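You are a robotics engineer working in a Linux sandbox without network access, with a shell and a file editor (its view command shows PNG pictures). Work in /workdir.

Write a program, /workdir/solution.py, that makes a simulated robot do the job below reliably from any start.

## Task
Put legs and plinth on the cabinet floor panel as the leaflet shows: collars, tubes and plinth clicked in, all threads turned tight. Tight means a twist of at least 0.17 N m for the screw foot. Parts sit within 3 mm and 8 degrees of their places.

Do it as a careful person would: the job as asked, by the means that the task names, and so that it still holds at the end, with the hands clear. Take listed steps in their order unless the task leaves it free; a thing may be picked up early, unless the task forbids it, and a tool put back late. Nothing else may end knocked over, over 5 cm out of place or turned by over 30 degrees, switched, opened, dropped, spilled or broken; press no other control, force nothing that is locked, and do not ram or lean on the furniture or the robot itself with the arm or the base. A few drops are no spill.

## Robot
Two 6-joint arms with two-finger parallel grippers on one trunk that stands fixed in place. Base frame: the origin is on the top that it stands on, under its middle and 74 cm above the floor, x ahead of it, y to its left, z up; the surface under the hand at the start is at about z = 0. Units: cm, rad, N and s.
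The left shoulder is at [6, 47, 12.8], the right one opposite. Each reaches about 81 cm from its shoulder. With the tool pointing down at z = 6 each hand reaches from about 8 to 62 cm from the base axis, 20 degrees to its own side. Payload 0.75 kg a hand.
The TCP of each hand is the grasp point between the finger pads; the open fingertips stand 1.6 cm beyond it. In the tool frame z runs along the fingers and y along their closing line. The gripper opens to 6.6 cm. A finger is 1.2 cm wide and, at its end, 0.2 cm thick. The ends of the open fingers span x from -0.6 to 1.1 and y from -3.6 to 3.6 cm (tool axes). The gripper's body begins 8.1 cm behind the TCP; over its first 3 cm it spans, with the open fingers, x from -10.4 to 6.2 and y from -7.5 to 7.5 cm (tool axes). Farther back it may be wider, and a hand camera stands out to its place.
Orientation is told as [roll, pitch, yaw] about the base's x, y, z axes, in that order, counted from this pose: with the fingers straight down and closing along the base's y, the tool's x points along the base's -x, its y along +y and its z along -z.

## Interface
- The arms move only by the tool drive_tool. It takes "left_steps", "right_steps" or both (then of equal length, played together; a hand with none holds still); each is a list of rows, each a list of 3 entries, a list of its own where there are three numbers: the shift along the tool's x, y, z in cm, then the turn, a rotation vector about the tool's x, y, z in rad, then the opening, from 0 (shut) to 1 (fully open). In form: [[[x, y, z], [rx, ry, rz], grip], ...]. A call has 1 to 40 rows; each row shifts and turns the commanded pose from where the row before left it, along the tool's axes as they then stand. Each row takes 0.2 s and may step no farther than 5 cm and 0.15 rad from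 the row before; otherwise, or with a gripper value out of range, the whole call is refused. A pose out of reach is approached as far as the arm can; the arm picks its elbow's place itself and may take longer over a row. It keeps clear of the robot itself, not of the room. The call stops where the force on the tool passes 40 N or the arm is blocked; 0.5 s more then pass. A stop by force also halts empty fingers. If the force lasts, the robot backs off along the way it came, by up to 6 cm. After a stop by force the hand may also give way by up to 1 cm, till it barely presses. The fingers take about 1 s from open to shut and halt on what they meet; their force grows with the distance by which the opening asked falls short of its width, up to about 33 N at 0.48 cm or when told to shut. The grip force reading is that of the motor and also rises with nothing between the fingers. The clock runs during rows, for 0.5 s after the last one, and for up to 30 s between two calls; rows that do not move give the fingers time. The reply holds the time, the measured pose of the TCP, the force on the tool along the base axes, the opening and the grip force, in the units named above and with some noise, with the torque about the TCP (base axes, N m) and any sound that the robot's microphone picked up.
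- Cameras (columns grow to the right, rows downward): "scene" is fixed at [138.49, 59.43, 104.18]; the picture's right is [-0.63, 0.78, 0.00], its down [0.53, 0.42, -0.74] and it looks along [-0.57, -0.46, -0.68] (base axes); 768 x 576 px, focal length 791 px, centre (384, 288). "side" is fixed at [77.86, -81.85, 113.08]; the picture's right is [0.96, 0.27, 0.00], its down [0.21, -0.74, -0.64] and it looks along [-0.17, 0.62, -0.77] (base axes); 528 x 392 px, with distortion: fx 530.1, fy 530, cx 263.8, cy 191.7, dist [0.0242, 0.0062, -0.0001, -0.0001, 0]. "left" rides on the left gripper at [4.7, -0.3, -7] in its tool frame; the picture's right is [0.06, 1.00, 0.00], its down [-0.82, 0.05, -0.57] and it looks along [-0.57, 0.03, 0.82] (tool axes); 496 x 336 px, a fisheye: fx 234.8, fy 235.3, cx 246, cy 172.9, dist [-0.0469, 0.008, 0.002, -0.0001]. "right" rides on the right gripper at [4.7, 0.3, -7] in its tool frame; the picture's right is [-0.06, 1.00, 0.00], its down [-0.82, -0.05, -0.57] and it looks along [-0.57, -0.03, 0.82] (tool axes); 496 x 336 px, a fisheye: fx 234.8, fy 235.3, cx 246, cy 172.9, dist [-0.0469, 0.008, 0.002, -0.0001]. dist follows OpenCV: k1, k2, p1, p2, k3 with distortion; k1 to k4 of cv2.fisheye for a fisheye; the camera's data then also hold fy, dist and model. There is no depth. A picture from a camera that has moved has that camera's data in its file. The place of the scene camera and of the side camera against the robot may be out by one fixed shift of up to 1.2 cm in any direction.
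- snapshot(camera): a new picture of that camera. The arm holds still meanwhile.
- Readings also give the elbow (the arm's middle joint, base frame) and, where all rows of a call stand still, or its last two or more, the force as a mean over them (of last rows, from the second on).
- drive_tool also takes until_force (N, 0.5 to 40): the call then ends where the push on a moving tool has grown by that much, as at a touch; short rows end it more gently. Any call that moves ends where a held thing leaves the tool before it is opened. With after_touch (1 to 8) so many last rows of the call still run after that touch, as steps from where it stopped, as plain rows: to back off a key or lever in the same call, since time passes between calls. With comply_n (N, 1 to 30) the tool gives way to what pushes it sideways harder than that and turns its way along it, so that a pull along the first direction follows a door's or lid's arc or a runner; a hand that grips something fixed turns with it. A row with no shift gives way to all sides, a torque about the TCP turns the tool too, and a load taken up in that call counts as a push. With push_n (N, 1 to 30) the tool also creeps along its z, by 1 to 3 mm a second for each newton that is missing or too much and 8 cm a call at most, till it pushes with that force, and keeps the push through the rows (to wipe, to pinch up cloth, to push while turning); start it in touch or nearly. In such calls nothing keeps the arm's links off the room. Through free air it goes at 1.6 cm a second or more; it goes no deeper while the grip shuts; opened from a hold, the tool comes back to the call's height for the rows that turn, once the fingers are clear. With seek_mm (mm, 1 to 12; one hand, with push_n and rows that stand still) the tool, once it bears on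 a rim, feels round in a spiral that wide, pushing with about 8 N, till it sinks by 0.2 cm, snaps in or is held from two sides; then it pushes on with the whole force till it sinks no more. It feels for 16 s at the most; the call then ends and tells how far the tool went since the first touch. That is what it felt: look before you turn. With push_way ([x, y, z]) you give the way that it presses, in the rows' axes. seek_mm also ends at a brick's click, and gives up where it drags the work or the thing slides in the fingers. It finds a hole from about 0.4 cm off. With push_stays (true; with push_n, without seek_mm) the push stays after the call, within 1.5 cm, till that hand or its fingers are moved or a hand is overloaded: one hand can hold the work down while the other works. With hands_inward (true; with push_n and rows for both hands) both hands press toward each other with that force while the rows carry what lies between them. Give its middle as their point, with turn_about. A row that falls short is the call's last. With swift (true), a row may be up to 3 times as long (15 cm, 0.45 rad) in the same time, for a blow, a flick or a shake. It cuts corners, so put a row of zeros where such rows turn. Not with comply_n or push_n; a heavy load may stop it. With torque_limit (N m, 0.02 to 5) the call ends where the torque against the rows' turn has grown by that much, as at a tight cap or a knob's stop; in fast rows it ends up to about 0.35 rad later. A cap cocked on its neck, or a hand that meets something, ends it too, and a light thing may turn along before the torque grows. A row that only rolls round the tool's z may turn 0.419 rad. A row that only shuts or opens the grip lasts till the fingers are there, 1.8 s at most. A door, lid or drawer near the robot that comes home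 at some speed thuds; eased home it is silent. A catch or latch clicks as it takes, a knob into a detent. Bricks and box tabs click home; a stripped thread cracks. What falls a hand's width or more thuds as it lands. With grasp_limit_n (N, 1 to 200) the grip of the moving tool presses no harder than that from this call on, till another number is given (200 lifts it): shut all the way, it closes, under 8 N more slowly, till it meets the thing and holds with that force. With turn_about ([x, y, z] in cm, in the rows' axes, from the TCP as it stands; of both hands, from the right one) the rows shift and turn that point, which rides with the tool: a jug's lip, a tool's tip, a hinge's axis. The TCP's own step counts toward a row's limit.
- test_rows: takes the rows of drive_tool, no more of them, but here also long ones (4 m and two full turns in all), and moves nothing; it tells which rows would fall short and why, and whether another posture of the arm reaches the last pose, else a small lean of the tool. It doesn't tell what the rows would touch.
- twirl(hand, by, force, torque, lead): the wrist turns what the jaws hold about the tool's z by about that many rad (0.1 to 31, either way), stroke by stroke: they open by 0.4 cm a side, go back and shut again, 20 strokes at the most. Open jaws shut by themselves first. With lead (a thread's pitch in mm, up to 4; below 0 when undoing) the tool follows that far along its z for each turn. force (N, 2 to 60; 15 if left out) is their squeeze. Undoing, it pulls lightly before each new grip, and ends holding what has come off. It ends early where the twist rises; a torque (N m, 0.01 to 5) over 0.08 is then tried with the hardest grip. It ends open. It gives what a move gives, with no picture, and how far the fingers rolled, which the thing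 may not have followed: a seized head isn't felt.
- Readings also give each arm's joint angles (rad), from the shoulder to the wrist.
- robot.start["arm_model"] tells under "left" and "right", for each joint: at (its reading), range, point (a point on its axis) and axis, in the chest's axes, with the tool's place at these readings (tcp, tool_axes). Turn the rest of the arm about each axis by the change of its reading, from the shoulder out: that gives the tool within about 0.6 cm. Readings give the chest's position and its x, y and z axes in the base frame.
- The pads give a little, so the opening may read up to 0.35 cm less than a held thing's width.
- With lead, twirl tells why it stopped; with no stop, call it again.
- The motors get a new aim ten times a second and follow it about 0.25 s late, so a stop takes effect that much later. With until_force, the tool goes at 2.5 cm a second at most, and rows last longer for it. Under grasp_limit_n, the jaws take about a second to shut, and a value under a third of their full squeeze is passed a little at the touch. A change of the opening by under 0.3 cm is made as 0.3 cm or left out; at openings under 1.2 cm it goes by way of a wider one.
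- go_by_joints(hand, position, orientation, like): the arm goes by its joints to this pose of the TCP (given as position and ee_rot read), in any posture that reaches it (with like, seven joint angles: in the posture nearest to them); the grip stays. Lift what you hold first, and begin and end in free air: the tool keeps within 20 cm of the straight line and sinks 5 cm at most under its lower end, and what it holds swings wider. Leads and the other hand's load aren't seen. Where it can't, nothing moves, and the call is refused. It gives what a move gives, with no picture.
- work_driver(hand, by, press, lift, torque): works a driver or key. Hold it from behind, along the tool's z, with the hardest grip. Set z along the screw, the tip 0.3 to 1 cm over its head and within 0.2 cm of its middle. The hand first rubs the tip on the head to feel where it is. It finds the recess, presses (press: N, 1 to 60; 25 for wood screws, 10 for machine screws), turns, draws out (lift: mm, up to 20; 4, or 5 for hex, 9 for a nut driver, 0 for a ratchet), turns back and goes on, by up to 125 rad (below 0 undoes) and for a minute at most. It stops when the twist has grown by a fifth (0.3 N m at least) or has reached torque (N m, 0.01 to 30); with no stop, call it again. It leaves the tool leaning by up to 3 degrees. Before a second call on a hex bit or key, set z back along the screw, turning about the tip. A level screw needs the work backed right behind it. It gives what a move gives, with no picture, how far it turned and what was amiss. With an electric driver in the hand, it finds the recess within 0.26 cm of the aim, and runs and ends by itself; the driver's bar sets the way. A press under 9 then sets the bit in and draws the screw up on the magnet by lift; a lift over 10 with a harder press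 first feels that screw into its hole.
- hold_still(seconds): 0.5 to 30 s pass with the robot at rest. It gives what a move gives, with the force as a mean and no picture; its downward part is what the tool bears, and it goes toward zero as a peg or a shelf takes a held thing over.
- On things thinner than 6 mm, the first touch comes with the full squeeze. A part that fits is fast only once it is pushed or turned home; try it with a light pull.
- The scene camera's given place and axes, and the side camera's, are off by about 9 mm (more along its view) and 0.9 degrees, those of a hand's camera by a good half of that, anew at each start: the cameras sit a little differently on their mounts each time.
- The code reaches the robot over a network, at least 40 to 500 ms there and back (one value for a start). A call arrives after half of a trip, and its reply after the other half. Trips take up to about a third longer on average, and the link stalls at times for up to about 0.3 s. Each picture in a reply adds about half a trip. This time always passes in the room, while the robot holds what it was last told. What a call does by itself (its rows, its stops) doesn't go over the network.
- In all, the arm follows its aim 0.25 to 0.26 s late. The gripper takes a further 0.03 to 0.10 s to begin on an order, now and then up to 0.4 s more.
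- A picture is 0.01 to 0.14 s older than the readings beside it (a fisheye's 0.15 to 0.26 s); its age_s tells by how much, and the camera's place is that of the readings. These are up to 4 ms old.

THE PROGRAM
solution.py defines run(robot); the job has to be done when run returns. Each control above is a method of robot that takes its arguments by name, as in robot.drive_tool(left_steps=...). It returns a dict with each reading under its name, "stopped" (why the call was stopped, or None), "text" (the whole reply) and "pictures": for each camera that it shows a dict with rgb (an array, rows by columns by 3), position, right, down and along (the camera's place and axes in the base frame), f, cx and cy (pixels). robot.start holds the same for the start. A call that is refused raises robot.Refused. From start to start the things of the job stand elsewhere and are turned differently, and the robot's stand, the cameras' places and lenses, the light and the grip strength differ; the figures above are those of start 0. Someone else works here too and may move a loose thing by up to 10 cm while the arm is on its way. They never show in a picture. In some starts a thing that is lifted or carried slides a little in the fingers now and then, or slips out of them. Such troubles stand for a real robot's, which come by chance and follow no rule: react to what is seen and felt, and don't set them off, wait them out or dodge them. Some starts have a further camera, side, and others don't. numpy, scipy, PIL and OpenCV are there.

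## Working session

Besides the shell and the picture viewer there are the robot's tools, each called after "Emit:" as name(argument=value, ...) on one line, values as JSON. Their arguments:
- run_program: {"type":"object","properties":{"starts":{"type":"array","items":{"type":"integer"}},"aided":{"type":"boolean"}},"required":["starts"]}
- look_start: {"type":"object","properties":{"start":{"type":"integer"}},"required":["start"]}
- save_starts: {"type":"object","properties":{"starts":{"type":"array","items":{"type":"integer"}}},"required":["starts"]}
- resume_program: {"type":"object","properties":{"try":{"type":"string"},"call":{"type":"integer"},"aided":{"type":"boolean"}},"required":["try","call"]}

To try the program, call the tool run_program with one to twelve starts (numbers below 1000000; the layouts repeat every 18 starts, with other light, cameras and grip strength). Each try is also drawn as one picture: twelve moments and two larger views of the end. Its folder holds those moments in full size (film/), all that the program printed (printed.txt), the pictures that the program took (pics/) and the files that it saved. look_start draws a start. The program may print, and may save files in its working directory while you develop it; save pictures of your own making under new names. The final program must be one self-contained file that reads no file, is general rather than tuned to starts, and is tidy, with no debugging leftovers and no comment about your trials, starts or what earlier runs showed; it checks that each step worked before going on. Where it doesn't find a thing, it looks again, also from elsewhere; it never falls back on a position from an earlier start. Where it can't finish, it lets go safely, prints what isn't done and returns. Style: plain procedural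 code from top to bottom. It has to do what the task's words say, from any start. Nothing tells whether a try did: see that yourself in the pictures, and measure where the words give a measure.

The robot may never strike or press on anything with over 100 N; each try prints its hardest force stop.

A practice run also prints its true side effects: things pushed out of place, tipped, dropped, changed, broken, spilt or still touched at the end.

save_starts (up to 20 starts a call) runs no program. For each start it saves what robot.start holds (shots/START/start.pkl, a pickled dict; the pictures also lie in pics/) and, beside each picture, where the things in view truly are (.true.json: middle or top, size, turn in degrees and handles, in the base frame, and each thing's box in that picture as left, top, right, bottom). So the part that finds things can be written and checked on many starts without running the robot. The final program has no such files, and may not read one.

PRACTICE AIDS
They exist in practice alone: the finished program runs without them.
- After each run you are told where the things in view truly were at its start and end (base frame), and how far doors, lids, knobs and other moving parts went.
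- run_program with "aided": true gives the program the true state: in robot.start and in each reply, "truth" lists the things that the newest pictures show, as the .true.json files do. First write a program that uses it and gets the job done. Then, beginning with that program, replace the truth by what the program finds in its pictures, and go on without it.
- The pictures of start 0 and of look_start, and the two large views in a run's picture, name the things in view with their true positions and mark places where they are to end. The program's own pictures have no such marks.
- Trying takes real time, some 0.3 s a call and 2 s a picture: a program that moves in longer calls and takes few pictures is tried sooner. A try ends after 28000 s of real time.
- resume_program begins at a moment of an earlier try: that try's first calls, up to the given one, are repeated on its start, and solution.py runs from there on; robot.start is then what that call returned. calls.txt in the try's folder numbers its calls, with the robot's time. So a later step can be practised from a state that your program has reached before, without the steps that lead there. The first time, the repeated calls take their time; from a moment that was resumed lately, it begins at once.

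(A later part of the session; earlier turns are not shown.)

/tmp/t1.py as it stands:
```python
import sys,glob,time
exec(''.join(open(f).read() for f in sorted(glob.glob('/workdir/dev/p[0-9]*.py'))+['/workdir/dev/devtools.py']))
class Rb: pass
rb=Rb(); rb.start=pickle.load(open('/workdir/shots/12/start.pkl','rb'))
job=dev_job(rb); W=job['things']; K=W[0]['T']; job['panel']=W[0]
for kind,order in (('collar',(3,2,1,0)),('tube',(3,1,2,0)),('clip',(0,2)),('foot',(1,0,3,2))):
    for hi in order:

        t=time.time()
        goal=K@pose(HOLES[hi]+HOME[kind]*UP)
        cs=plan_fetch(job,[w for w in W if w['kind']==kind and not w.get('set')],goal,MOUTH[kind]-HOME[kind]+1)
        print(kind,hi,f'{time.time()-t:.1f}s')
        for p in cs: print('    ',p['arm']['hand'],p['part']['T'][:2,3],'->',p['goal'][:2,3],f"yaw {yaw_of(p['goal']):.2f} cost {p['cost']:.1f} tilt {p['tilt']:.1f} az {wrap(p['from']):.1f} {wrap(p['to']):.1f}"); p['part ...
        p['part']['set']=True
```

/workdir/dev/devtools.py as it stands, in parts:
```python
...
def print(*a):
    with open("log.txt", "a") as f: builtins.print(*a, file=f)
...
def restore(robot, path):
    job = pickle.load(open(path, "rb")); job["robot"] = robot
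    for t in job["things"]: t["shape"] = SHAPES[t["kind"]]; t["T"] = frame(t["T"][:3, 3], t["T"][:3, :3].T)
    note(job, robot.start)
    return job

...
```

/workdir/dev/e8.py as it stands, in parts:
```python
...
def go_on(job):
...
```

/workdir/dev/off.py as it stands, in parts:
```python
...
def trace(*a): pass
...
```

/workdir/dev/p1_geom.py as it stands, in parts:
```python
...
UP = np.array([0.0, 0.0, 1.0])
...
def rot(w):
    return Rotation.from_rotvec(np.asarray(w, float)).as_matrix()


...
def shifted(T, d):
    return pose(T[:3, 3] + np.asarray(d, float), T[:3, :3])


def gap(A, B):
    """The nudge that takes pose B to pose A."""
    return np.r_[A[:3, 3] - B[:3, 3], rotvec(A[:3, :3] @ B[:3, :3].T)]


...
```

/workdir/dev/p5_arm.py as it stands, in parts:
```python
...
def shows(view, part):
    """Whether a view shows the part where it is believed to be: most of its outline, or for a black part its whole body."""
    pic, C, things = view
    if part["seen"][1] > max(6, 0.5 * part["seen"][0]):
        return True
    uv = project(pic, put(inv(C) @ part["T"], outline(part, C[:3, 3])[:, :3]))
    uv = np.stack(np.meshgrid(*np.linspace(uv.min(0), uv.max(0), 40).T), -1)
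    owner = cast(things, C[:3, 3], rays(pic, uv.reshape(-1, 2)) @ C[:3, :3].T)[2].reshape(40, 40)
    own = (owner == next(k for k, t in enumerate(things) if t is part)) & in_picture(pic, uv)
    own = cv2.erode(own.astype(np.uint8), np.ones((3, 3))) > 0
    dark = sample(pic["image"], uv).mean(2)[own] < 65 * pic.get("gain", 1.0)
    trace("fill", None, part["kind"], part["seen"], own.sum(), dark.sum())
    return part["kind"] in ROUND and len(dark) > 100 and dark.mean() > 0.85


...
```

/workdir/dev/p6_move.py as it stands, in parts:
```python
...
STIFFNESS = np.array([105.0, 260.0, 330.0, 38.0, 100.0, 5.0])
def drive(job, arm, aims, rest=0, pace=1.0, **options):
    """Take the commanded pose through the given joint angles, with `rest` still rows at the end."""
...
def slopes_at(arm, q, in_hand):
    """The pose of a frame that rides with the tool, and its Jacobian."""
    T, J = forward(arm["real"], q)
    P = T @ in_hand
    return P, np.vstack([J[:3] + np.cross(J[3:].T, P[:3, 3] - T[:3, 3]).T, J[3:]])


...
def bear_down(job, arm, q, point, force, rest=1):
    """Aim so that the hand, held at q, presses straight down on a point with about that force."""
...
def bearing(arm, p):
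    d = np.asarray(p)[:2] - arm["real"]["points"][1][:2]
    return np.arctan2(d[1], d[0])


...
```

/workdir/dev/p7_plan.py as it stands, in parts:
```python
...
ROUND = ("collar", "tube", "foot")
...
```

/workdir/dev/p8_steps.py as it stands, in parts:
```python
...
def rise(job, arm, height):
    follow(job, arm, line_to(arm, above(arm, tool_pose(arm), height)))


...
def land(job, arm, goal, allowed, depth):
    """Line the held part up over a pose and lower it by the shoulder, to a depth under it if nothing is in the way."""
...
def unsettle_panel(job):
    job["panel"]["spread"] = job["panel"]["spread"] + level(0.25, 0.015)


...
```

```bash
cd /workdir; cat dev/p7_plan.py dev/p8_steps.py
```

```text
# ---------------------------------------------------------------- choosing how to hold a part

PAD = pose([0.3, 0, 0.8])
GRIP_AT = {"collar": [0, 0, 2.9], "tube": [0, 0, 4.2], "foot": [0, 0, 3.6], "clip": [0, 0, 1.15], "plinth": [-2.2, 0, 5.3]}
GRIP_WIDTH = {"collar": 4.26, "tube": 3.33, "foot": 5.1, "clip": 4.48, "plinth": 1.2}
ROUND = ("collar", "tube", "foot")
# Over the panel's face: where a part's origin meets its seat, and where it ends.
MOUTH = {"collar": 0.0, "tube": 2.36, "clip": 8.54, "foot": 8.54, "plinth": 3.96}
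HOME = {"collar": -1.0, "tube": 0.4, "clip": 2.36, "foot": 5.9, "plinth": 2.7}
SOCKET = np.array([-3.4, 0, 0])
TILTS = np.arange(0, 1.11, 0.1)
AZIMUTHS = np.radians(np.arange(0, 360, 7.5))
FULL_STRETCH = 59.6
EASY = 2.0


def opening(kind):
    return min(FULL_WIDTH, GRIP_WIDTH[kind] + 1.8)


def grasp_poses(kind, where, azimuths, tilts):
    azimuths, tilts = np.broadcast_arrays(azimuths, tilts)
    T = np.tile(pose(put(where, GRIP_AT[kind])), (azimuths.size, 1, 1))
    T[:, :3, :3] = approach(yaw_of(where) + azimuths.ravel(), tilts.ravel())
    return (T @ inv(PAD)).reshape(azimuths.shape + (4, 4))


def least_distance(things, T, points):
    return distance(things, points @ T[:, :3, :3].transpose(0, 2, 1) + T[:, None, :3, 3]).min(1)


def hand_clearance(things, T, width):
    """For tool poses: how far the fingers' blades stay from what stands about, and the rest of the hand from everything."""
    near = [t for t in things if distance([t], T[:, :3, 3]).min() < 16]
    blades = np.vstack([BLADE_POINTS + [0, width / 2, 0], BLADE_POINTS * [1, -1, 1] - [0, width / 2, 0]])
    standing = [t for t in near if t["kind"] not in ("panel", "board") and distance([t], T[:1, :3, 3])[0] < 8]
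    return np.minimum(least_distance(standing, T, blades), least_distance(near, T, hand_points(width, False)))


def grasp_costs(job, arm, part, where, rise=3.0, without=None):
    """How awkward it is to hold a part at a pose, by azimuth from its own x axis and by tilt; the hand must also rise."""
    kind, p = part["kind"], where[:3, 3]
    T = grasp_poses(kind, where, AZIMUTHS[:, None], TILTS)
    spare = FULL_STRETCH - np.maximum(stretch(arm, T), stretch(arm, T + pose(rise * UP) - np.eye(4)))
    swing = wrap(yaw_of(where) + AZIMUTHS[:, None] - bearing(arm, p))
    ok = (spare > 0) & (np.abs(swing) < 1.25)
    if kind == "plinth":
        ok &= np.abs(np.cos(AZIMUTHS[:, None])) < 0.01
    cost = np.full(spare.shape, np.inf)
    if ok.any():
        things = [t for t in obstacles(job, part, without) if np.linalg.norm(t["T"][:2, 3] - p[:2]) > 1 or t["kind"] in ("panel", "board")]
        clear = hand_clearance(things, T[ok], opening(kind))
        if kind == "clip":
            lug = {"kind": "lug", "T": where, "shape": part["shape"][1:]}
            clear = np.minimum(clear, 2 * hand_clearance([lug], T[ok], GRIP_WIDTH[kind]) + 0.6)
        if kind == "plinth":
            clear = np.minimum(clear, least_distance([thing(kind, where)], T[ok], BODY_POINTS))
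        cost[ok] = np.where(clear > 0.3, np.maximum(2.0 - clear, 0) ** 2 + 0.25 * np.maximum(3.0 - spare[ok], 0) ** 2, np.inf)
    return cost + 0.5 * swing ** 2 + 0.6 * (TILTS - 0.25) ** 2


def least_cost(job, part, by_tilt=0.0, without=None):
    return min((grasp_costs(job, arm, part, part["T"], without=without) + by_tilt).min() for arm in job["arms"].values())


def cheapest_carry(arm, part, here, goal, there):
    """The best way to take a part from one pose to another, given the costs of holding it at each."""
    if part["kind"] in ROUND:
        k = (here.min(0) + there.min(0)).argmin()
        i, j = here[:, k].argmin(), there[:, k].argmin()
    else:
        i, k = np.unravel_index((here + there).argmin(), here.shape)
        j = i
    return {"arm": arm, "part": part, "cost": here[i, k] + there[j, k], "tilt": TILTS[k], "goal": goal,
            "from": AZIMUTHS[i], "to": AZIMUTHS[j]}


def cost_of(carry):
    return carry["cost"]


def loose_parts(job, kind=None):
    return [t for t in job["things"] if t["kind"] in GRIP_AT and kind in (None, t["kind"]) and "hole" not in t]


def spots_on_panel(job, part):
    """Poses between the panel's holes where a part can stand apart from the others."""
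    points = np.array([(x, y, 0) for x in np.arange(-7.5, 6, 2.0) for y in np.arange(-9, 6.1, 2.0)])
    P = put(job["panel"]["T"], points[np.linalg.norm(points[:, None] - HOLES, axis=2).min(1) > 5])
    others = [t for t in obstacles(job, part) if t["kind"] not in ("panel", "board")]
    free = np.min([distance(others, P + h * UP) for h in (0.5, 3.5)], 0) > 4.5
    return [pose(p, job["panel"]["T"][:3, :3]) for p in P[free]]


def spots_on_mat(job, part):
    """Poses on the bare mat where a part can stand apart from the others."""
    points = np.array([(x, y, MAT_TOP - PANEL_TOP) for x in np.arange(-16.5, 9, 3.5) for y in np.arange(-36.75, 37, 3.5)])
    P = put(job["board"]["T"], points)
    others = [dict(t, shape=t["shape"][3:]) if t is job["board"] else t for t in obstacles(job, part)]
    free = np.min([distance(others, P + h * UP) for h in (0.5, 3.5)], 0) > 4.5
    return [pose(p, part["T"][:3, :3]) for p in P[free]]


def plan_relay(job, sources, goal, at_goal):
    """The best way to the goal with a stop on the panel, where the part changes hands or is gripped anew."""
    part = sources[0][1]
    best = [{"cost": np.inf}]
    for spot in spots_on_panel(job, part):
        at_spot = {hand: grasp_costs(job, arm, part, spot) for hand, arm in job["arms"].items()}
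        for steps in [0] if part["kind"] in ROUND else range(-12, 13):
            turned = nudged(spot, np.r_[0, 0, 0, 0, 0, steps * AZIMUTHS[1]])
            costs = {hand: np.roll(c, -steps, 0) for hand, c in at_spot.items()}
            first = min((cheapest_carry(arm, p, here, turned, costs[arm["hand"]]) for arm, p, here in sources), key=cost_of)
            second = min((cheapest_carry(arm, first["part"], costs[hand], goal, at_goal[hand])
                          for hand, arm in job["arms"].items()), key=cost_of)
            if first["cost"] + second["cost"] < sum(map(cost_of, best)):
                best = [first, second]
    return best


def plan_clearing(job, parts, by_tilt):
    """The carry that best takes a neighbour out of the way of one of the parts, and the cost of taking that part then."""
    pairs = [(least_cost(job, part, by_tilt, other) + least_cost(job, other), part, other) for part in parts for other in loose_parts(job)
             if other["kind"] not in ("plinth", part["kind"]) and np.linalg.norm(gap(other["T"], part["T"])[:2]) < 14]
    best = {"cost": np.inf, "rank": np.inf}
    if not pairs:
        return best
    _, part, other = min(pairs, key=lambda pair: pair[0])
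    source = other["T"]
    here = {hand: grasp_costs(job, arm, other, source) for hand, arm in job["arms"].items()}
    for spot in spots_on_mat(job, other) + spots_on_panel(job, other)[::3]:
        carry = min((cheapest_carry(arm, other, here[hand], spot, grasp_costs(job, arm, other, spot))
                     for hand, arm in job["arms"].items()), key=cost_of)
        if carry["cost"] < EASY:
            other["T"] = spot
            carry["cost"] += least_cost(job, part, by_tilt)
            carry["rank"] = carry["cost"] + 0.3 * sum(min(least_cost(job, p, by_tilt), 5) for p in parts)
            carry["rank"] += spot[2, 3] > job["panel"]["T"][2, 3] - 0.5
            other["T"] = source
            best = min(best, carry, key=lambda c: c["rank"])
    return best


def next_carry(job, parts, goal):
    """The next carry on the way of one of the parts to the goal; "last" tells whether it ends there."""
    kind = parts[0]["kind"]
    at_goal = {hand: grasp_costs(job, arm, parts[0], goal, MOUTH[kind] - HOME[kind] + 1) for hand, arm in job["arms"].items()}
    sources = [(arm, part, grasp_costs(job, arm, part, part["T"])) for arm in job["arms"].values() for part in parts]
    carries = [min((cheapest_carry(arm, part, here, goal, at_goal[arm["hand"]]) for arm, part, here in sources), key=cost_of)]
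    if carries[0]["cost"] > EASY and kind != "plinth":
        carries = min(carries, plan_relay(job, sources, goal, at_goal), key=lambda c: sum(map(cost_of, c)) + len(c))
    carry = dict(carries[0], last=len(carries) == 1)
    if carry["cost"] > EASY:
        clearing = dict(plan_clearing(job, parts, np.min(list(at_goal.values()), (0, 1))), last=False)
        if clearing["cost"] + 1 < carry["cost"]:
            carry = clearing
    if not np.isfinite(carry["cost"]):
        raise Setback(f"no hand can take a {kind} to its place")
    return carry

# ---------------------------------------------------------------- taking and setting down

PECKS = 0.14 * np.array([(0, 0, 0), (0, 0, 0), (1, 0, 0), (-1, 0, 0), (0, 1, 0), (0, -1, 0), (1, 1, 0), (-1, -1, 0), (1, -1, 0), (-1, 1, 0)])


def above(arm, T, height):
    """T raised by a height, and drawn toward the shoulder as far as the arm's reach asks for."""
    T = shifted(T, height * UP)
    a = bearing(arm, T[:3, 3])
    return shifted(T, -max(0, stretch(arm, T) - FULL_STRETCH) * 1.1 * np.array([np.cos(a), np.sin(a), 0]))


def rise(job, arm, height):
    follow(job, arm, line_to(arm, above(arm, tool_pose(arm), height)))


def park(job, arm):
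    p = arm["model"]["points"][1] * [1, 0.78, 0] + [35, 0, 24]
    travel(job, arm, pose(p, approach(bearing(arm, p), 0)), 0)
    arm["parked"] = True


def make_way(job, arm):
    for other in job["arms"].values():
        if other is not arm and not other["parked"]:
            park(job, other)
    arm["parked"] = False


def look_for(job, arm, part):
    if not shows(look(job, arm), part):
        raise Setback(f"a {part['kind']} is not where it was seen")


def grips(arm, kind):
    return abs(arm["width"] - GRIP_WIDTH[kind] + 0.1) < 0.4


def check_hold(arm):
    if not grips(arm, arm["held"]["kind"]):
        raise Setback(f"the {arm['hand']} hand has no proper hold of a {arm['held']['kind']}")


def close_on(job, arm, part, azimuth, tilt):
    """Come down on a part with open fingers and grip it."""
    kind = part["kind"]
    make_way(job, arm)
    arm["grip"] = opening(kind) / FULL_WIDTH
    travel(job, arm, above(arm, grasp_poses(kind, part["T"], azimuth, tilt), 6))
    look_for(job, arm, part)
    for height in (3, 0):
        follow(job, arm, line_to(arm, above(arm, grasp_poses(kind, part["T"], azimuth, tilt), height)), 1)
        look_for(job, arm, part)
    trim(job, arm, PAD, grasp_poses(kind, part["T"], azimuth, tilt) @ PAD, np.array([0.2, 0.2, 0.2, 0.025, 0.025, 0.04]))
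    set_grip(job, arm, 0, 1, grasp_limit_n=200)
    arm["held"], arm["in_hand"], part["held"] = part, centred(kind, inv(tool_pose(arm)) @ part["T"]), True
    trace("took", arm, kind, arm["width"], part["seen"], arm["in_hand"][:3, 3])
    check_hold(arm)


def let_go(job, arm):
    part = arm["held"]
    bear_down(job, arm, arm["q"], part["T"][:3, 3], 0, 0)
    arm["held"], part["held"] = None, False
    set_grip(job, arm, opening(part["kind"]))


def turned_to_suit(carry, goal):
    """The goal of a round part turned about its axis, so that the hand gets there from the planned side."""
    if carry["part"]["kind"] not in ROUND:
        return goal
    along = inv(carry["arm"]["in_hand"])[:3, 1]
    return pose(goal[:3, 3], rot(UP * (yaw_of(goal) + carry["to"] + np.pi / 2 - np.arctan2(along[1], along[0]))))


def bring_over(job, carry, goal, height):
    """Bring the held part to a height over a pose, and look at it there."""
    arm = carry["arm"]
    travel(job, arm, above(arm, turned_to_suit(carry, goal) @ inv(arm["in_hand"]), height))
    check_hold(arm)
    look_at_held(job, arm)


def land(job, arm, goal, allowed, depth):
    """Line the held part up over a pose and lower it by the shoulder, to a depth under it if nothing is in the way."""
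    follow(job, arm, line_to(arm, shifted(goal @ inv(arm["in_hand"]), 0.8 * UP)), 1)
    trim(job, arm, arm["in_hand"], goal, allowed, True)
    weight, friction = slack(arm, arm["q"])
    aim = arm["aim"].copy()
    aim[1] = (lowered_to(arm, arm["in_hand"], goal[2, 3] - depth) + weight + friction)[1] + 0.005
    arm["way"][1] = 1
    drive(job, arm, [aim], 1, 0.2)
    trace("landed", arm, arm["held"]["kind"], gap(arm["held"]["T"], goal))
    check_hold(arm)


def set_down(job, carry):
    """Stand the held part on a free spot."""
    arm, part = carry["arm"], carry["part"]
    bring_over(job, carry, carry["goal"], 3)
    goal = turned_to_suit(carry, carry["goal"])
    land(job, arm, goal, np.array([0.4, 0.4, 0.4, 0.025, 0.025, 0.05]), 0.3)
    for _ in range(2):
        if part["T"][2, 3] > goal[2, 3] + 0.2:
            drive(job, arm, [arm["aim"] + 0.01 * SHOULDER], 2)
    let_go(job, arm)
    part["T"] = pose(np.r_[part["T"][:2, 3], goal[2, 3]], rot(UP * yaw_of(part["T"])))
    part["spread"] = level(0.3, 1e-3 if part["kind"] in ROUND else 0.04)
    rise(job, arm, 4)


# ---------------------------------------------------------------- putting parts in their seats

def seat(job, kind, hole, height=None):
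    """Where a part belongs, or that pose at another height over the panel."""
    panel = job["panel"]["T"]
    height = HOME[kind] if height is None else height
    if kind != "plinth":
        return panel @ pose(HOLES[hole] + height * UP)
    a, b = (put(inv(panel) @ part_in(job, "clip", h)["T"], SOCKET) for h in (0, 2))
    return panel @ pose(np.r_[(a + b)[:2] / 2, height], rot(UP * np.arctan2(a[0] - b[0], b[1] - a[1])))


def part_in(job, kind, hole):
    return next((t for t in job["things"] if t["kind"] == kind and t.get("hole") == hole), None)


def unsettle_panel(job):
    job["panel"]["spread"] = job["panel"]["spread"] + level(0.25, 0.015)


def press_home(job, arm, goal, clicks):
    """Press the held part down harder and harder, till the job's count of clicks has passed `clicks`.

    The elbow's aim is eased so that the force that is read stays upright."""
    hand = arm["hand"]
    reply = bear_down(job, arm, solve(arm, goal @ inv(arm["in_hand"])), goal[:3, 3], 4, 2)
    out = np.array([np.cos(bearing(arm, goal[:3, 3])), np.sin(bearing(arm, goal[:3, 3])), 0])
    for force in (9, 14, 19, 23, 26, 29, 31, 33, 35, 36, 37, 37, 37):
        if job["snaps"] > clicks or reply["stopped"]:
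            break
        read = np.array(reply[hand + "_mean force"])
        trace("press", arm, gap(arm["held"]["T"], goal)[:3], read)
        J = slopes_at(arm, arm["q"], arm["in_hand"])[1]
        torque = -J[2] * np.clip(force - read[2], -3, 7) + 0.7 * (out @ J[:3]) * (read @ out) * [0, 1, 1, 0, 0, 0]
        reply = drive(job, arm, [arm["aim"] + torque / 100 / STIFFNESS], 3)
    trace("pressed", arm, job["snaps"] - clicks, gap(arm["held"]["T"], goal)[:3], reply.get(hand + "_mean force"))


def put_in(job, carry, hole):
    """Lead the held part into its seat, peck by peck, and take it as far down as it goes."""
    arm, part = carry["arm"], carry["part"]
    kind = part["kind"]
    allowed = np.array([0.06, 0.06, 0.06, 0.02, 0.02, 0.1 if kind in ROUND else 0.015])
    if kind == "plinth":
        allowed[3:] = 0.01, 0.02, 0.004
    clicks = job["snaps"]
    for n, peck in enumerate(PECKS):
        bring_over(job, carry, seat(job, kind, hole, MOUTH[kind]), 2 if n else 3)
        trace("checkpoint", arm, job, f"{kind}{hole}_{n}", carry)
        entry = turned_to_suit(carry, seat(job, kind, hole, MOUTH[kind]))
        land(job, arm, shifted(entry, peck), allowed, 0.6)
        unsettle_panel(job)
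        if part["T"][2, 3] < entry[2, 3] - 0.35:
            goal = turned_to_suit(carry, seat(job, kind, hole, HOME[kind] + THREAD * (kind == "foot")))
            follow(job, arm, line_to(arm, goal @ inv(arm["in_hand"]), 0.5), 1)
            trace("lowered", arm, gap(part["T"], goal))
            if kind in ("clip", "foot"):
                bear_down(job, arm, solve(arm, goal @ inv(arm["in_hand"])), goal[:3, 3], 2)
                trace("lowered", arm, gap(part["T"], goal))
                if part["T"][2, 3] < goal[2, 3] + 0.35:
                    return goal
            else:
                press_home(job, arm, goal, clicks + (kind == "plinth"))
                bear_down(job, arm, arm["q"], goal[:3, 3], 0)
        if job["snaps"] > clicks and kind not in ("clip", "foot"):
            return turned_to_suit(carry, seat(job, kind, hole))
        rise(job, arm, entry[2, 3] + 1.5 - part["T"][2, 3])
    raise Setback(f"a {kind} does not go into its seat")


def straighten_clip(job, arm, hole):
    """Turn the held clip on its tube till its lug points at the plinth's edge."""
    clip = arm["held"]
    for _ in range(3):
        look_at_held(job, arm)
        off = wrap(yaw_of(job["panel"]["T"]) - yaw_of(clip["T"]))
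        trace("clip off", arm, np.degrees(off), gap(clip["T"], seat(job, "clip", hole)))
        if abs(off) < 0.012:
            break
        trim(job, arm, arm["in_hand"], nudged(clip["T"], np.r_[0, 0, 0, UP * off]), np.array([0.1, 0.1, 0.1, 0.02, 0.02, 0.006]), tries=3)


def fit_part(job, kind, hole):
    """Bring a loose part of a kind to a hole's leg, by as many carries as it takes, and leave it in its seat."""
    for _ in range(6):
        carry = next_carry(job, loose_parts(job, kind), seat(job, kind, hole))
        arm, part = carry["arm"], carry["part"]
        trace("carry", arm, carry)
        close_on(job, arm, part, carry["from"], carry["tilt"])
        rise(job, arm, 4)
        if not carry["last"]:
            set_down(job, carry)
            continue
        goal = put_in(job, carry, hole)
        if kind == "clip":
            straighten_clip(job, arm, hole)
        let_go(job, arm)
        part["T"], part["hole"] = pose(seat(job, kind, hole)[:3, 3] * [1, 1, 0] + goal[2, 3] * UP, rot(UP * yaw_of(part["T"]))), hole
        if kind == "clip":
            refit(look(job, arm), part, covariance([0.03, 0.03, 0.1], [1e-3, 1e-3, 0.05]))
            trace("clip is", arm, gap(part["T"], seat(job, "clip", hole)))
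        if kind != "foot":
            rise(job, arm, 4 + (MOUTH[kind] - HOME[kind]) * (kind == "clip"))
        return arm, part
    raise Setback(f"a {kind} does not get to its place")


# ---------------------------------------------------------------- screwing a foot down

THREAD = 0.9
LIGHT_SQUEEZE = 6
TIGHT_SQUEEZE = (14, 14, 17, 20, 23)


def plan_strokes(job, foot):
    """The arm, the tilt and the azimuths, falling, of the longest stroke round a foot that stays clear and within reach."""
    options = []
    for arm in job["arms"].values():
        cost = np.maximum(grasp_costs(job, arm, foot, foot["T"], 0), grasp_costs(job, arm, foot, shifted(foot["T"], -THREAD * UP), 0))
        first = int(round((bearing(arm, foot["T"][:3, 3]) - yaw_of(foot["T"])) / AZIMUTHS[1])) + 8
        order = np.arange(first, first - 17, -1)
        for tilt, costs in zip(TILTS, cost[order % len(AZIMUTHS)].T):
            options += [(b - a - 1.5 * costs[a:b].max(), arm, tilt, order[a:b] * AZIMUTHS[1])
                        for a in range(14) for b in range(a + 4, 18) if costs[a:b].max() < 2.6]
    if not options:
        raise Setback("no hand can turn a foot")
    return max(options, key=lambda o: o[0])[1:]


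def swing(job, arm, foot, azimuths, tilt):
    qs = [arm["q"]]
    for T in grasp_poses("foot", shifted(foot["T"], -0.15 * UP), np.array(azimuths), tilt):
        qs.append(solve(arm, T, qs[-1]))
    return follow(job, arm, qs[1:], 1, 1.3)


def height_left(job, arm, foot):
    """Look at a foot in its tube: how far it still has to go down."""
    unsettle_panel(job)
    view = look(job, arm)
    refit(view, foot, covariance([0.03, 0.03, 0.25], 1e-3), (14, 9, 6, 4, 3, 2, 2))
    home = seat(job, "foot", foot["hole"])[:3, 3]
    foot["T"] = pose(np.r_[home[:2], foot["T"][2, 3]], foot["T"][:3, :3])
    if not shows(view, foot):
        raise Setback("a foot is not in its tube")
    return foot["T"][2, 3] - home[2]


def stroke(job, arm, foot, azimuths, tilt, squeeze):
    """Turn the foot by one stroke with a limited squeeze. Returns the twist that was read at its end."""
    set_grip(job, arm, 0, 1, grasp_limit_n=squeeze)
    width = arm["width"]
    reply = swing(job, arm, foot, azimuths[1:], tilt)
    trace("stroke", arm, squeeze, width, arm["width"], reply[arm["hand"] + "_moment"], reply[arm["hand"] + "_ft_force"], gap(grasp_poses("foot", shifted(foot["T"], -0.15 * UP), azimuths[-1], tilt), tool_pose(arm)))
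    set_grip(job, arm, FULL_WIDTH)
    swing(job, arm, foot, azimuths[-2::-1], tilt)
    return reply[arm["hand"] + "_moment"][2]


def screw_down(job, last_arm, foot):
    """Run a foot down its thread with a light squeeze, then tighten it with one under which the fingers slip."""
    arm, tilt, azimuths = plan_strokes(job, foot)
    trace("strokes", arm, arm["hand"], tilt, wrap(azimuths[[0, -1]] + yaw_of(foot["T"])))
    middle = np.abs(wrap(azimuths + yaw_of(foot["T"]) - bearing(arm, foot["T"][:3, 3]))).argmin()
    rise(job, last_arm, 3)
    make_way(job, arm)
    arm["grip"] = 1.0
    travel(job, arm, above(arm, grasp_poses("foot", foot["T"], azimuths[middle], tilt), 3))
    height_left(job, arm, foot)
    follow(job, arm, line_to(arm, grasp_poses("foot", foot["T"], azimuths[middle], tilt)))
    swing(job, arm, foot, azimuths[middle::-1], tilt)
    heights, twists = [height_left(job, arm, foot)], []
    fall = 0.3 * (azimuths[0] - azimuths[-1]) / (2 * np.pi)
    while len(heights) < 3 or heights[-1] > 0.3 or heights[-3] - heights[-1] > 0.6 * fall:
        if len(twists) * fall > 2.5 * THREAD:
            raise Setback("a foot does not run down its thread")
        twists.append(stroke(job, arm, foot, azimuths, tilt, LIGHT_SQUEEZE))
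        heights.append(height_left(job, arm, foot))
        trace("height", arm, round(heights[-1], 3))
    for squeeze in TIGHT_SQUEEZE:
        twist = stroke(job, arm, foot, azimuths, tilt, squeeze)
        heights.append(height_left(job, arm, foot))
        trace("tight", arm, squeeze, twist - np.median(twists), round(heights[-1], 3))
        if twist - np.median(twists) > 0.22 and heights[-2] - heights[-1] < 0.5 * fall:
            foot["tight"] = True
            break
    swing(job, arm, foot, azimuths[:middle + 1], tilt)
    rise(job, arm, 4)
```

```bash
cd /workdir; cat dev/devtools.py dev/e8.py dev/e9.py dev/t1.py dev/off.py dev/summ.py dev/cp.sh dev/mont.py; ls runs; du -sh runs shots
```

```text
# ---- development only
import pickle, os, time
np.set_printoptions(precision=2, suppress=True, linewidth=200)
import builtins
def print(*a):
    with open("log.txt", "a") as f: builtins.print(*a, file=f)
LOG = {"n": 0, "t": 0, "verbose": 1, "calls": 0}
def overlay(pic,C,things,used=None,s=2):
    im=cv2.resize((255*(pic['rgb'][...,::-1]/255.)**.75).astype('u1'),None,fx=s,fy=s,interpolation=cv2.INTER_CUBIC).copy()
    used=[k for k,t in enumerate(things) if t['kind']!='finger'] if used is None else used
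    e=visible_edges(pic,C,things,used)
    if len(e['uv'])==0: return im
    off,f=find_edges(pic,e,2)
    for uv,o,ff in zip(e['uv'],off,f):
        cv2.rectangle(im,tuple(np.floor((uv+.5)*s-.5).astype(int)),tuple(np.floor((uv+.5)*s+.5).astype(int)),(0,255,0) if ff and abs(o)<1 else (0,0,255),-1)
    return im
def sixs(g): return f"{g[:3]} {np.round(np.degrees(g[3:]),1)}"
def trace(what, arm, *a):
    if what in ("look", "refit"):
        pic, C, things, seen, g = a
        LOG["n"] += 1
        os.makedirs("ov", exist_ok=True)
        cv2.imwrite(f"ov/{LOG['n']:03d}_{what}.jpg", overlay(pic, C, things))
        pickle.dump(({k: v for k, v in pic.items() if k != "image"}, C, [{k: v for k, v in t.items() if k != "shape"} for t in things],
                     {k: v for k, v in arm.items() if k != "held"} if arm else None), open(f"ov/{LOG['n']:03d}.pkl", "wb"))
        print(f"  {what} #{LOG['n']} t={LOG['t']} seen {seen.sum(0).round()} change {sixs(g)}")
    elif what == "drive":
        r = a[0]; LOG["t"] = r["t"]
        extra = [l for l in r["text"].split("\n") if not l.startswith(("left_", "right_", "chest", "t:", "left joints", "right joints", "stop"))]
        if extra or r["stopped"] or LOG["verbose"] > 1:
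            print("  drive t", r["t"], tool_pose(arm)[:3, 3], "F", r[arm["hand"] + "_ft_force"], "w", arm["width"], (r["stopped"] or "")[:90], extra)
    elif what == "checkpoint":
        if LOG.get("checkpoints") and a[1].endswith("_0"):
            a[0]["carry"] = a[2]; checkpoint(a[0], a[1])
    elif what == "carry":
        c = a[0]; print(f"CARRY t={LOG['t']}", arm["hand"], c["part"]["kind"], c["part"]["T"][:3, 3], "->", c["goal"][:3, 3], {k: round(float(c[k]), 2) for k in ("cost", "tilt", "from", "to")})
    elif what == "trim":
        if LOG["verbose"]: print("    trim", sixs(a[0]))
    elif what == "follow":
        LOG.setdefault("follow", []).append(dict(hand=arm["hand"], qs=a[0], aim=arm["aim"].copy(), q=arm["q"].copy(), way=arm["way"].copy(), step=arm["in_step"], held=arm["held"] is not None))
        pickle.dump(LOG["follow"], open("follow.pkl", "wb"))
    else:
        print(" ", what, *a)
def true_world():
    K=pose([59.2,5.5,2.7])
    w=[thing('panel',K),thing('board',K)]
    for p in [(66.7,-20.5),(58.9,-29.5),(51.1,-20.5),(43.3,-29.5)]: w.append(thing('collar',pose([*p,.9])))
    for p in [(66.7,-29.5),(58.9,-20.5),(51.1,-29.5),(43.3,-20.5)]: w.append(thing('tube',pose([*p,.9])))
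    for p in [(52.5,31.7),(43.8,31.7),(52.5,40.7),(43.8,40.7)]: w.append(thing('foot',pose([*p,.9])))
    for p in [(64.5,31.7),(64.5,40.7)]: w.append(thing('clip',pose([*p,.9])))
    w.append(thing('plinth',pose([44.1,5.5,3.6])))
    return w
def truth(job, kind=None, cam="scene"):
    r = job["robot"].snapshot(camera=cam)
    for t in r.get("truth", []):
        if kind is None or kind in t["name"]: print("   TRUTH", t["name"], t["centre"], "yaw", t["yaw"], "tilt", t["tilt"])
def checkpoint(job, name):
    r = job["robot"].hold_still(seconds=0.5); note(job, r)
    pickle.dump({k: v for k, v in job.items() if k != "robot"}, open(f"cp_{name}.pkl", "wb"))
    print("CHECKPOINT", name, "t", r["t"])
def restore(robot, path):
    job = pickle.load(open(path, "rb")); job["robot"] = robot
    for t in job["things"]: t["shape"] = SHAPES[t["kind"]]; t["T"] = frame(t["T"][:3, 3], t["T"][:3, :3].T)
    note(job, robot.start)
    return job

def dev_job(robot):
    job = {"robot": robot, "snaps": 0, "arms": {h: new_arm(robot.start, h) for h in HANDS}, "things": true_world()}
    K = job["things"][0]["T"]
    job["kept_clear"] = [{"kind": "leaflet", "T": K, "shape": [box((-55, x), (-26, 26), (-3, z), ROOM) for x, z in ((-24.5, 6), (-30, 15), (-36, 24))]}]
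    for arm in job["arms"].values():
        arm["mount"], share = fit_mount(picture(robot.start["pictures"][arm["hand"]]), arm["mount"], arm["width"])
    return job
def warm_up(job):
    job["panel"], job["board"] = job["things"][:2]
    for hand, s in (("left", 1), ("right", -1)):
        arm = job["arms"][hand]
        for p, t in (([52, 14 * s, 18], .5), ([44, 5.5 + 28 * s, 22], 0.1)):
            travel(job, arm, pose(p, approach(bearing(arm, p), t)), 2); look(job, arm)
        park(job, arm)
    for t in job["things"]:
        if t["kind"] != "board": t["spread"] = level(0.15, 1e-3 if t["kind"] in ROUND else 0.01)
NAMES = {"collar": ("leg collar", 1.68), "tube": ("leg tube", 4.07), "foot": ("screw foot", 2.0), "clip": ("plinth clip", .8)}
def survey_by_truth(job):
    seen = job["robot"].snapshot(camera="scene")["truth"]
    for kind, (name, h) in NAMES.items():
        true = [t for t in seen if t["name"] == name]
        mine = [t for t in job["things"] if t["kind"] == kind]
        def mid(m): return put(m["T"], [-1.0 * (kind == "clip"), 0, h])
        while true and mine:
            t, m = min(((t, m) for t in true for m in mine), key=lambda p: np.linalg.norm(mid(p[1]) - p[0]["centre"]))
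            true = [x for x in true if x is not t]; mine = [x for x in mine if x is not m]
            d = np.array(t["centre"]) - mid(m)
            if np.linalg.norm(d) > .6 or t["tilt"] > 8:
                print("   MOVED", kind, mid(m), t["centre"], "yaw", t["yaw"], "tilt", t["tilt"])
                if t["tilt"] > 8: return False
                if "hole" not in m:
                    m["T"] = pose(np.array(t["centre"]) - [-1.0 * (kind == "clip"), 0, h]); m["spread"] = level(.3, 1e-3 if kind in ROUND else .1)
    return True
def dev_recover(job):
    for arm in job["arms"].values():
        if arm["parked"]: continue
        print("   recover: width", arm["width"], "at", tool_pose(arm)[:3, 3])
        if arm["held"] is not None:
            arm["held"]["held"] = False; arm["held"] = None
        set_grip(job, arm, max(arm["width"] + 1.5, 5)); rise(job, arm, 6); park(job, arm)
    return survey_by_truth(job)
STEPS = [("collar", h) for h in (3, 2, 1, 0)] + [("tube", h) for h in (3, 1, 2, 0)] + [("clip", h) for h in (0, 2)] + [("foot", h) for h in (1, 0, 3, 2)] + [("plinth", 0)]
def go_on(job):
    LOG["checkpoints"] = True
    fails = 0
    for kind, hole in STEPS:
        while part_in(job, kind, hole) is None:
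            checkpoint(job, f"before_{kind}{hole}")
            try:
                arm, part = fit_part(job, kind, hole)
                if kind == "foot": screw_down(job, arm, part)
            except Setback as e:
                print("SETBACK", e); fails += 1
                if fails > 4 or "seat" in str(e) or not dev_recover(job): return
        if kind in ("clip", "plinth"): truth(job, kind)
    for arm in job["arms"].values(): park(job, arm)
def run(robot):
    job = dev_job(robot)
    warm_up(job)
    try: go_on(job)
    finally: print("\n" * 1500 + "END")
def run(robot):
    kind, hole = "tube", 1
    job = restore(robot, f"/workdir/runs/018_start7/cp_{kind}{hole}_0.pkl"); carry = job["carry"]
    arm, part = carry["arm"], carry["part"]; LOG["verbose"] = 0
    b = bearing(arm, part["T"][:3, 3]); r, t = np.array([np.cos(b), np.sin(b), 0]), np.array([-np.sin(b), np.cos(b), 0])
    def state(what, reply=None):
        g = gap(part["T"], entry)
        print(f"   {what:8s} r {10*g[:3]@r:5.1f} t {10*g[:3]@t:5.1f} z {10*g[2]:5.1f}", np.degrees(g[3:5]).round(1), reply and reply[arm["hand"] + "_ft_force"])
        return g[2] < -0.45
    for dr, dt in [(0, 0), (1.5, 0), (-1.5, 0), (3, 0), (-3, 0), (0, 2), (0, -2), (0, 0), (-1.5, 0), (-4.5, 0), (1.5, 0), (0, 3.5), (0, -3.5), (0, 0)]:
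        bring_over(job, carry, seat(job, kind, hole, MOUTH[kind]), 2)
        entry = turned_to_suit(carry, seat(job, kind, hole, MOUTH[kind]))
        print("TRY", dr, dt, job["panel"]["T"][:2, 3])
        land(job, arm, shifted(entry, .1 * (dr * r + dt * t)), np.array([0.08, 0.08, 0.08, 0.02, 0.02, 0.1]), 0.6)
        unsettle_panel(job)
        J = slopes_at(arm, arm["q"], arm["in_hand"])[1]
        done = state("landed")
        for k in range(2):
            if not done: done = state("push", drive(job, arm, [arm["aim"] - J[2] * 4 / 100 / STIFFNESS], 2))
        if not done:
            a0 = arm["aim"].copy()
            done = state("wiggle", drive(job, arm, [a0 + np.array([0, 0, 0, .025 * np.cos(p), .015 * np.sin(p), 0]) for p in np.arange(16) * np.pi / 4] + [a0], 2))
        if job["snaps"] > 5 + 1: break
        bear_down(job, arm, arm["q"], entry[:3, 3], 0, 0)
        rise(job, arm, entry[2, 3] + 1.5 - part["T"][2, 3])
import sys,glob,time
exec(''.join(open(f).read() for f in sorted(glob.glob('/workdir/dev/p[0-7]*.py'))+['/workdir/dev/devtools.py']))
class Rb: pass
rb=Rb(); rb.start=pickle.load(open('/workdir/shots/12/start.pkl','rb'))
job=dev_job(rb); W=job['things']; K=W[0]['T']; job['panel']=W[0]; job['board']=W[1]
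for kind,order in (('collar',(3,2,1,0)),('tube',(3,1,2,0)),('clip',(0,2)),('foot',(1,0,3,2)),('plinth',(0,))):
    for hi in order:
        goal=K@pose(HOLES[hi]+HOME[kind]*UP) if kind!='plinth' else K@pose([-6.9,0,2.7])
        for i in range(5):
            t=time.time()
            p=next_carry(job,loose_parts(job,kind),goal)
            print(kind,hi,f'{time.time()-t:.1f}s',p['arm']['hand'],p['part']['kind'],p['part']['T'][:2,3],'->',p['goal'][:2,3],f"yaw {yaw_of(p['goal']):.2f} cost {p['cost']:.1f} tilt {p['tilt']:.1f} az {wrap(p['from']):.1f} {wrap(p['to']):.1f}"); p['part']['T']=p['goal']
            if p['last']: break
        p['part']['hole']=hi
import sys,glob
exec(''.join(open(f).read() for f in sorted(glob.glob('/workdir/dev/p[0-9]*.py'))+['/workdir/dev/devtools.py']))
print=builtins.print
sys.path.insert(0,'/workdir/dev')
from mont import mont
def trace(*a): pass
def load(run,n):
    pic,C,things,arm=pickle.load(open(f'/workdir/runs/{run}/ov/{n:03d}.pkl','rb'))
    for k,t in enumerate(things):
        t['shape']=SHAPES[t['kind']] if t['kind']!='finger' else FINGERS[-1 if k==len(things)-2 else 1]
    return picture(pic),C,things,arm
import sys,re,os
for d in sys.argv[1:]:
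    f=d+'/log.txt' if os.path.exists(d+'/log.txt') else d+'/printed.txt'
    print('==',d); line=''
    for l in open(f):
        l=l.rstrip()
        if l.startswith('CARRY'):
            if line: print(line)
            m=re.match(r'CARRY t=(\S+) (\w+) (\w+) \[(.*?)\] -> \[(.*?)\].*tilt\': ([\d.]+)',l)
            line=f"{float(m[1]):5.0f} {m[2][0]} {m[3]:6s} ->({','.join(f'{float(x):.0f}' for x in m[5].split()[:2])}) t{m[6]}"
        elif l.startswith('  took'): line+=' w'+l.split()[2]
        elif l.startswith('  landed'):
            v=[float(x) for x in l.split('[')[1].strip(']').split()]; line+=f' L({v[0]*10:.1f},{v[1]*10:.1f},{v[2]*10:.0f})'
        elif l.startswith('  pressed'):
            m=re.findall(r'\[(.*?)\]',l); line+=' P'+l.split()[1]+':'+(m[-1].split(',')[-1].strip()[:4] if len(m)>1 else '?')
        elif l.startswith('  refit'):
            v=[float(x) for x in re.findall(r'\[(.*?)\]',l)[1].split()]; w=[float(x) for x in re.findall(r'\[(.*?)\]',l)[2].split()]
            if max(map(abs,v))>.25 or max(map(abs,w))>2: line+=f' SLID{v}{w}'
        elif l.startswith('SETBACK') or 'MOVED' in l: line+=' !!'+l.strip()
        elif 'stopped in' in l: line+=' STOP'
        elif 'heard' in l and 'snap' not in l: line+=' '+l[l.index('heard'):]
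    print(line)
#!/bin/bash
# cp.sh run name -> call number of that checkpoint
f=runs/$1/log.txt; [ -f $f ] || f=runs/$1/printed.txt
for t in $(grep "CHECKPOINT $2 " $f | awk '{print $4}'); do grep " $t s hold_still" runs/$1/calls.txt; done
import sys, cv2, numpy as np
def mont(ims,cols,out='/tmp/a.png',scale=1.0,labels=None):
    ims=[cv2.imread(i) if isinstance(i,str) else i for i in ims]
    ims=[cv2.resize(i,None,fx=scale,fy=scale,interpolation=cv2.INTER_CUBIC if scale>1 else cv2.INTER_AREA) for i in ims]
    h=max(i.shape[0] for i in ims); w=max(i.shape[1] for i in ims)
    rows=-(-len(ims)//cols); M=np.zeros((rows*h,cols*w,3),'u1')
    for k,i in enumerate(ims):
        M[k//cols*h:k//cols*h+i.shape[0],k%cols*w:k%cols*w+i.shape[1]]=i
        if labels: cv2.putText(M,str(labels[k]),(k%cols*w+3,k//cols*h+14),0,.5,(0,255,255),1)
    cv2.imwrite(out,M)
if __name__=='__main__':
    f=sys.argv[3:]
    mont(f,int(sys.argv[1]),scale=float(sys.argv[2]),labels=[x.split('/')[-1][:-4] for x in f])
003_start12
004_start12
005_start3
006_start12
007_start12
007_start5
008_start12
008_start5
009_start12
010_start12
011_start12
012_start12
013_start12
014_start12
015_start12
016_start12
017_start12
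017_start3
017_start5
017_start7
018_start1
018_start12
018_start2
018_start3
018_start4
018_start7
019_start7
900M	runs
162M	shots
```

View /workdir/start0/pics/000_scene.png

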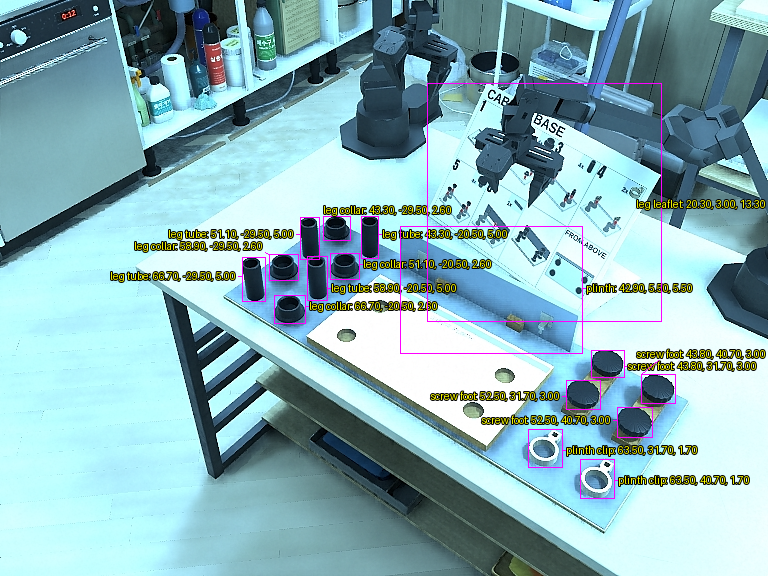

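```bash
cd /workdir; python3 - <<'E'
import re
p='dev/p8_steps.py'; s=open(p).read()
s=s.replace('''PECKS = 0.14 * np.array([(0, 0, 0), (0, 0, 0), (1, 0, 0), (-1, 0, 0), (0, 1, 0), (0, -1, 0), (1, 1, 0), (-1, -1, 0), (1, -1, 0), (-1, 1, 0)])
''','''# Where a part is tried on its seat in turn: away from the shoulder, and across.
PECKS = 0.22 * np.array([(0, 0, 0), (-1, 0, 0), (1, 0, 0), (0, 1, 0), (0, -1, 0), (0, 0, 0), (-1.8, 0, 0), (-1, 1, 0), (-1, -1, 0), (1, 1, 0), (1, -1, 0)])
''')
s=s.replace('''    allowed = np.array([0.06, 0.06, 0.06, 0.02, 0.02, 0.1 if kind in ROUND else 0.015])''','''    allowed = np.array([0.08, 0.08, 0.08, 0.02, 0.02, 0.1 if kind in ROUND else 0.015])''')
s=s.replace('''        land(job, arm, shifted(entry, peck), allowed, 0.6)
        unsettle_panel(job)
        if part["T"][2, 3] < entry[2, 3] - 0.35:
''','''        land(job, arm, shifted(entry, rot(UP * bearing(arm, entry[:3, 3])) @ peck), allowed, 0.6)
        unsettle_panel(job)
        for _ in range(2):
            if part["T"][2, 3] > entry[2, 3] - 0.45:
                reply = drive(job, arm, [arm["aim"] - 0.04 * slopes_at(arm, arm["q"], arm["in_hand"])[1][2] / STIFFNESS], 2)
                trace("pushed", arm, gap(part["T"], entry), reply[arm["hand"] + "_ft_force"])
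        if part["T"][2, 3] < entry[2, 3] - 0.42:
''')
s=s.replace('''        rise(job, arm, entry[2, 3] + 1.5 - part["T"][2, 3])
    raise''','''        bear_down(job, arm, arm["q"], entry[:3, 3], 0, 0)
        rise(job, arm, entry[2, 3] + 1.5 - part["T"][2, 3])
    raise''')
open(p,'w').write(s)
p='dev/p5_arm.py'; s=open(p).read()
s=s.replace('''    if part["seen"][1] > max(6, 0.5 * part["seen"][0]):
        return True
''','''    if part["kind"] not in ROUND:
        return part["seen"][1] >= 0.35 * part["seen"][0] - 2
    if part["seen"][1] > max(6, 0.5 * part["seen"][0]):
        return True
''')
s=s.replace('''    return part["kind"] in ROUND and len(dark) > 100 and dark.mean() > 0.85''','''    return len(dark) > 100 and dark.mean() > 0.85''')
open(p,'w').write(s)
p='dev/e8.py'; s=open(p).read()
s=s.replace('''    try: go_on(job)
    finally: print("\\n" * 1500 + "END")
''','''    go_on(job)
''')
open(p,'w').write(s)
E
cat > dev/e10.py <<'E'
def run(robot):
    job = restore(robot, "/workdir/runs/018_start12/cp_before_clip0.pkl")
    go_on(job)
E
head -n -4 dev/e8.py > dev/seq.py; cat dev/seq.py; dev/cp.sh 018_start12 before_clip0; timeout 500 python3 dev/t1.py
```

```text
STEPS = [("collar", h) for h in (3, 2, 1, 0)] + [("tube", h) for h in (3, 1, 2, 0)] + [("clip", h) for h in (0, 2)] + [("foot", h) for h in (1, 0, 3, 2)] + [("plinth", 0)]
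def go_on(job):
    LOG["checkpoints"] = True
    fails = 0
    for kind, hole in STEPS:
        while part_in(job, kind, hole) is None:
            checkpoint(job, f"before_{kind}{hole}")
            try:
                arm, part = fit_part(job, kind, hole)
                if kind == "foot": screw_down(job, arm, part)
            except Setback as e:
                print("SETBACK", e); fails += 1
                if fails > 4 or "seat" in str(e) or not dev_recover(job): return
        if kind in ("clip", "plinth"): truth(job, kind)
    for arm in job["arms"].values(): park(job, arm)
441 789.5 s hold_still
453 817.4 s hold_still
464 842.0 s hold_still
475 867.6 s hold_still
```

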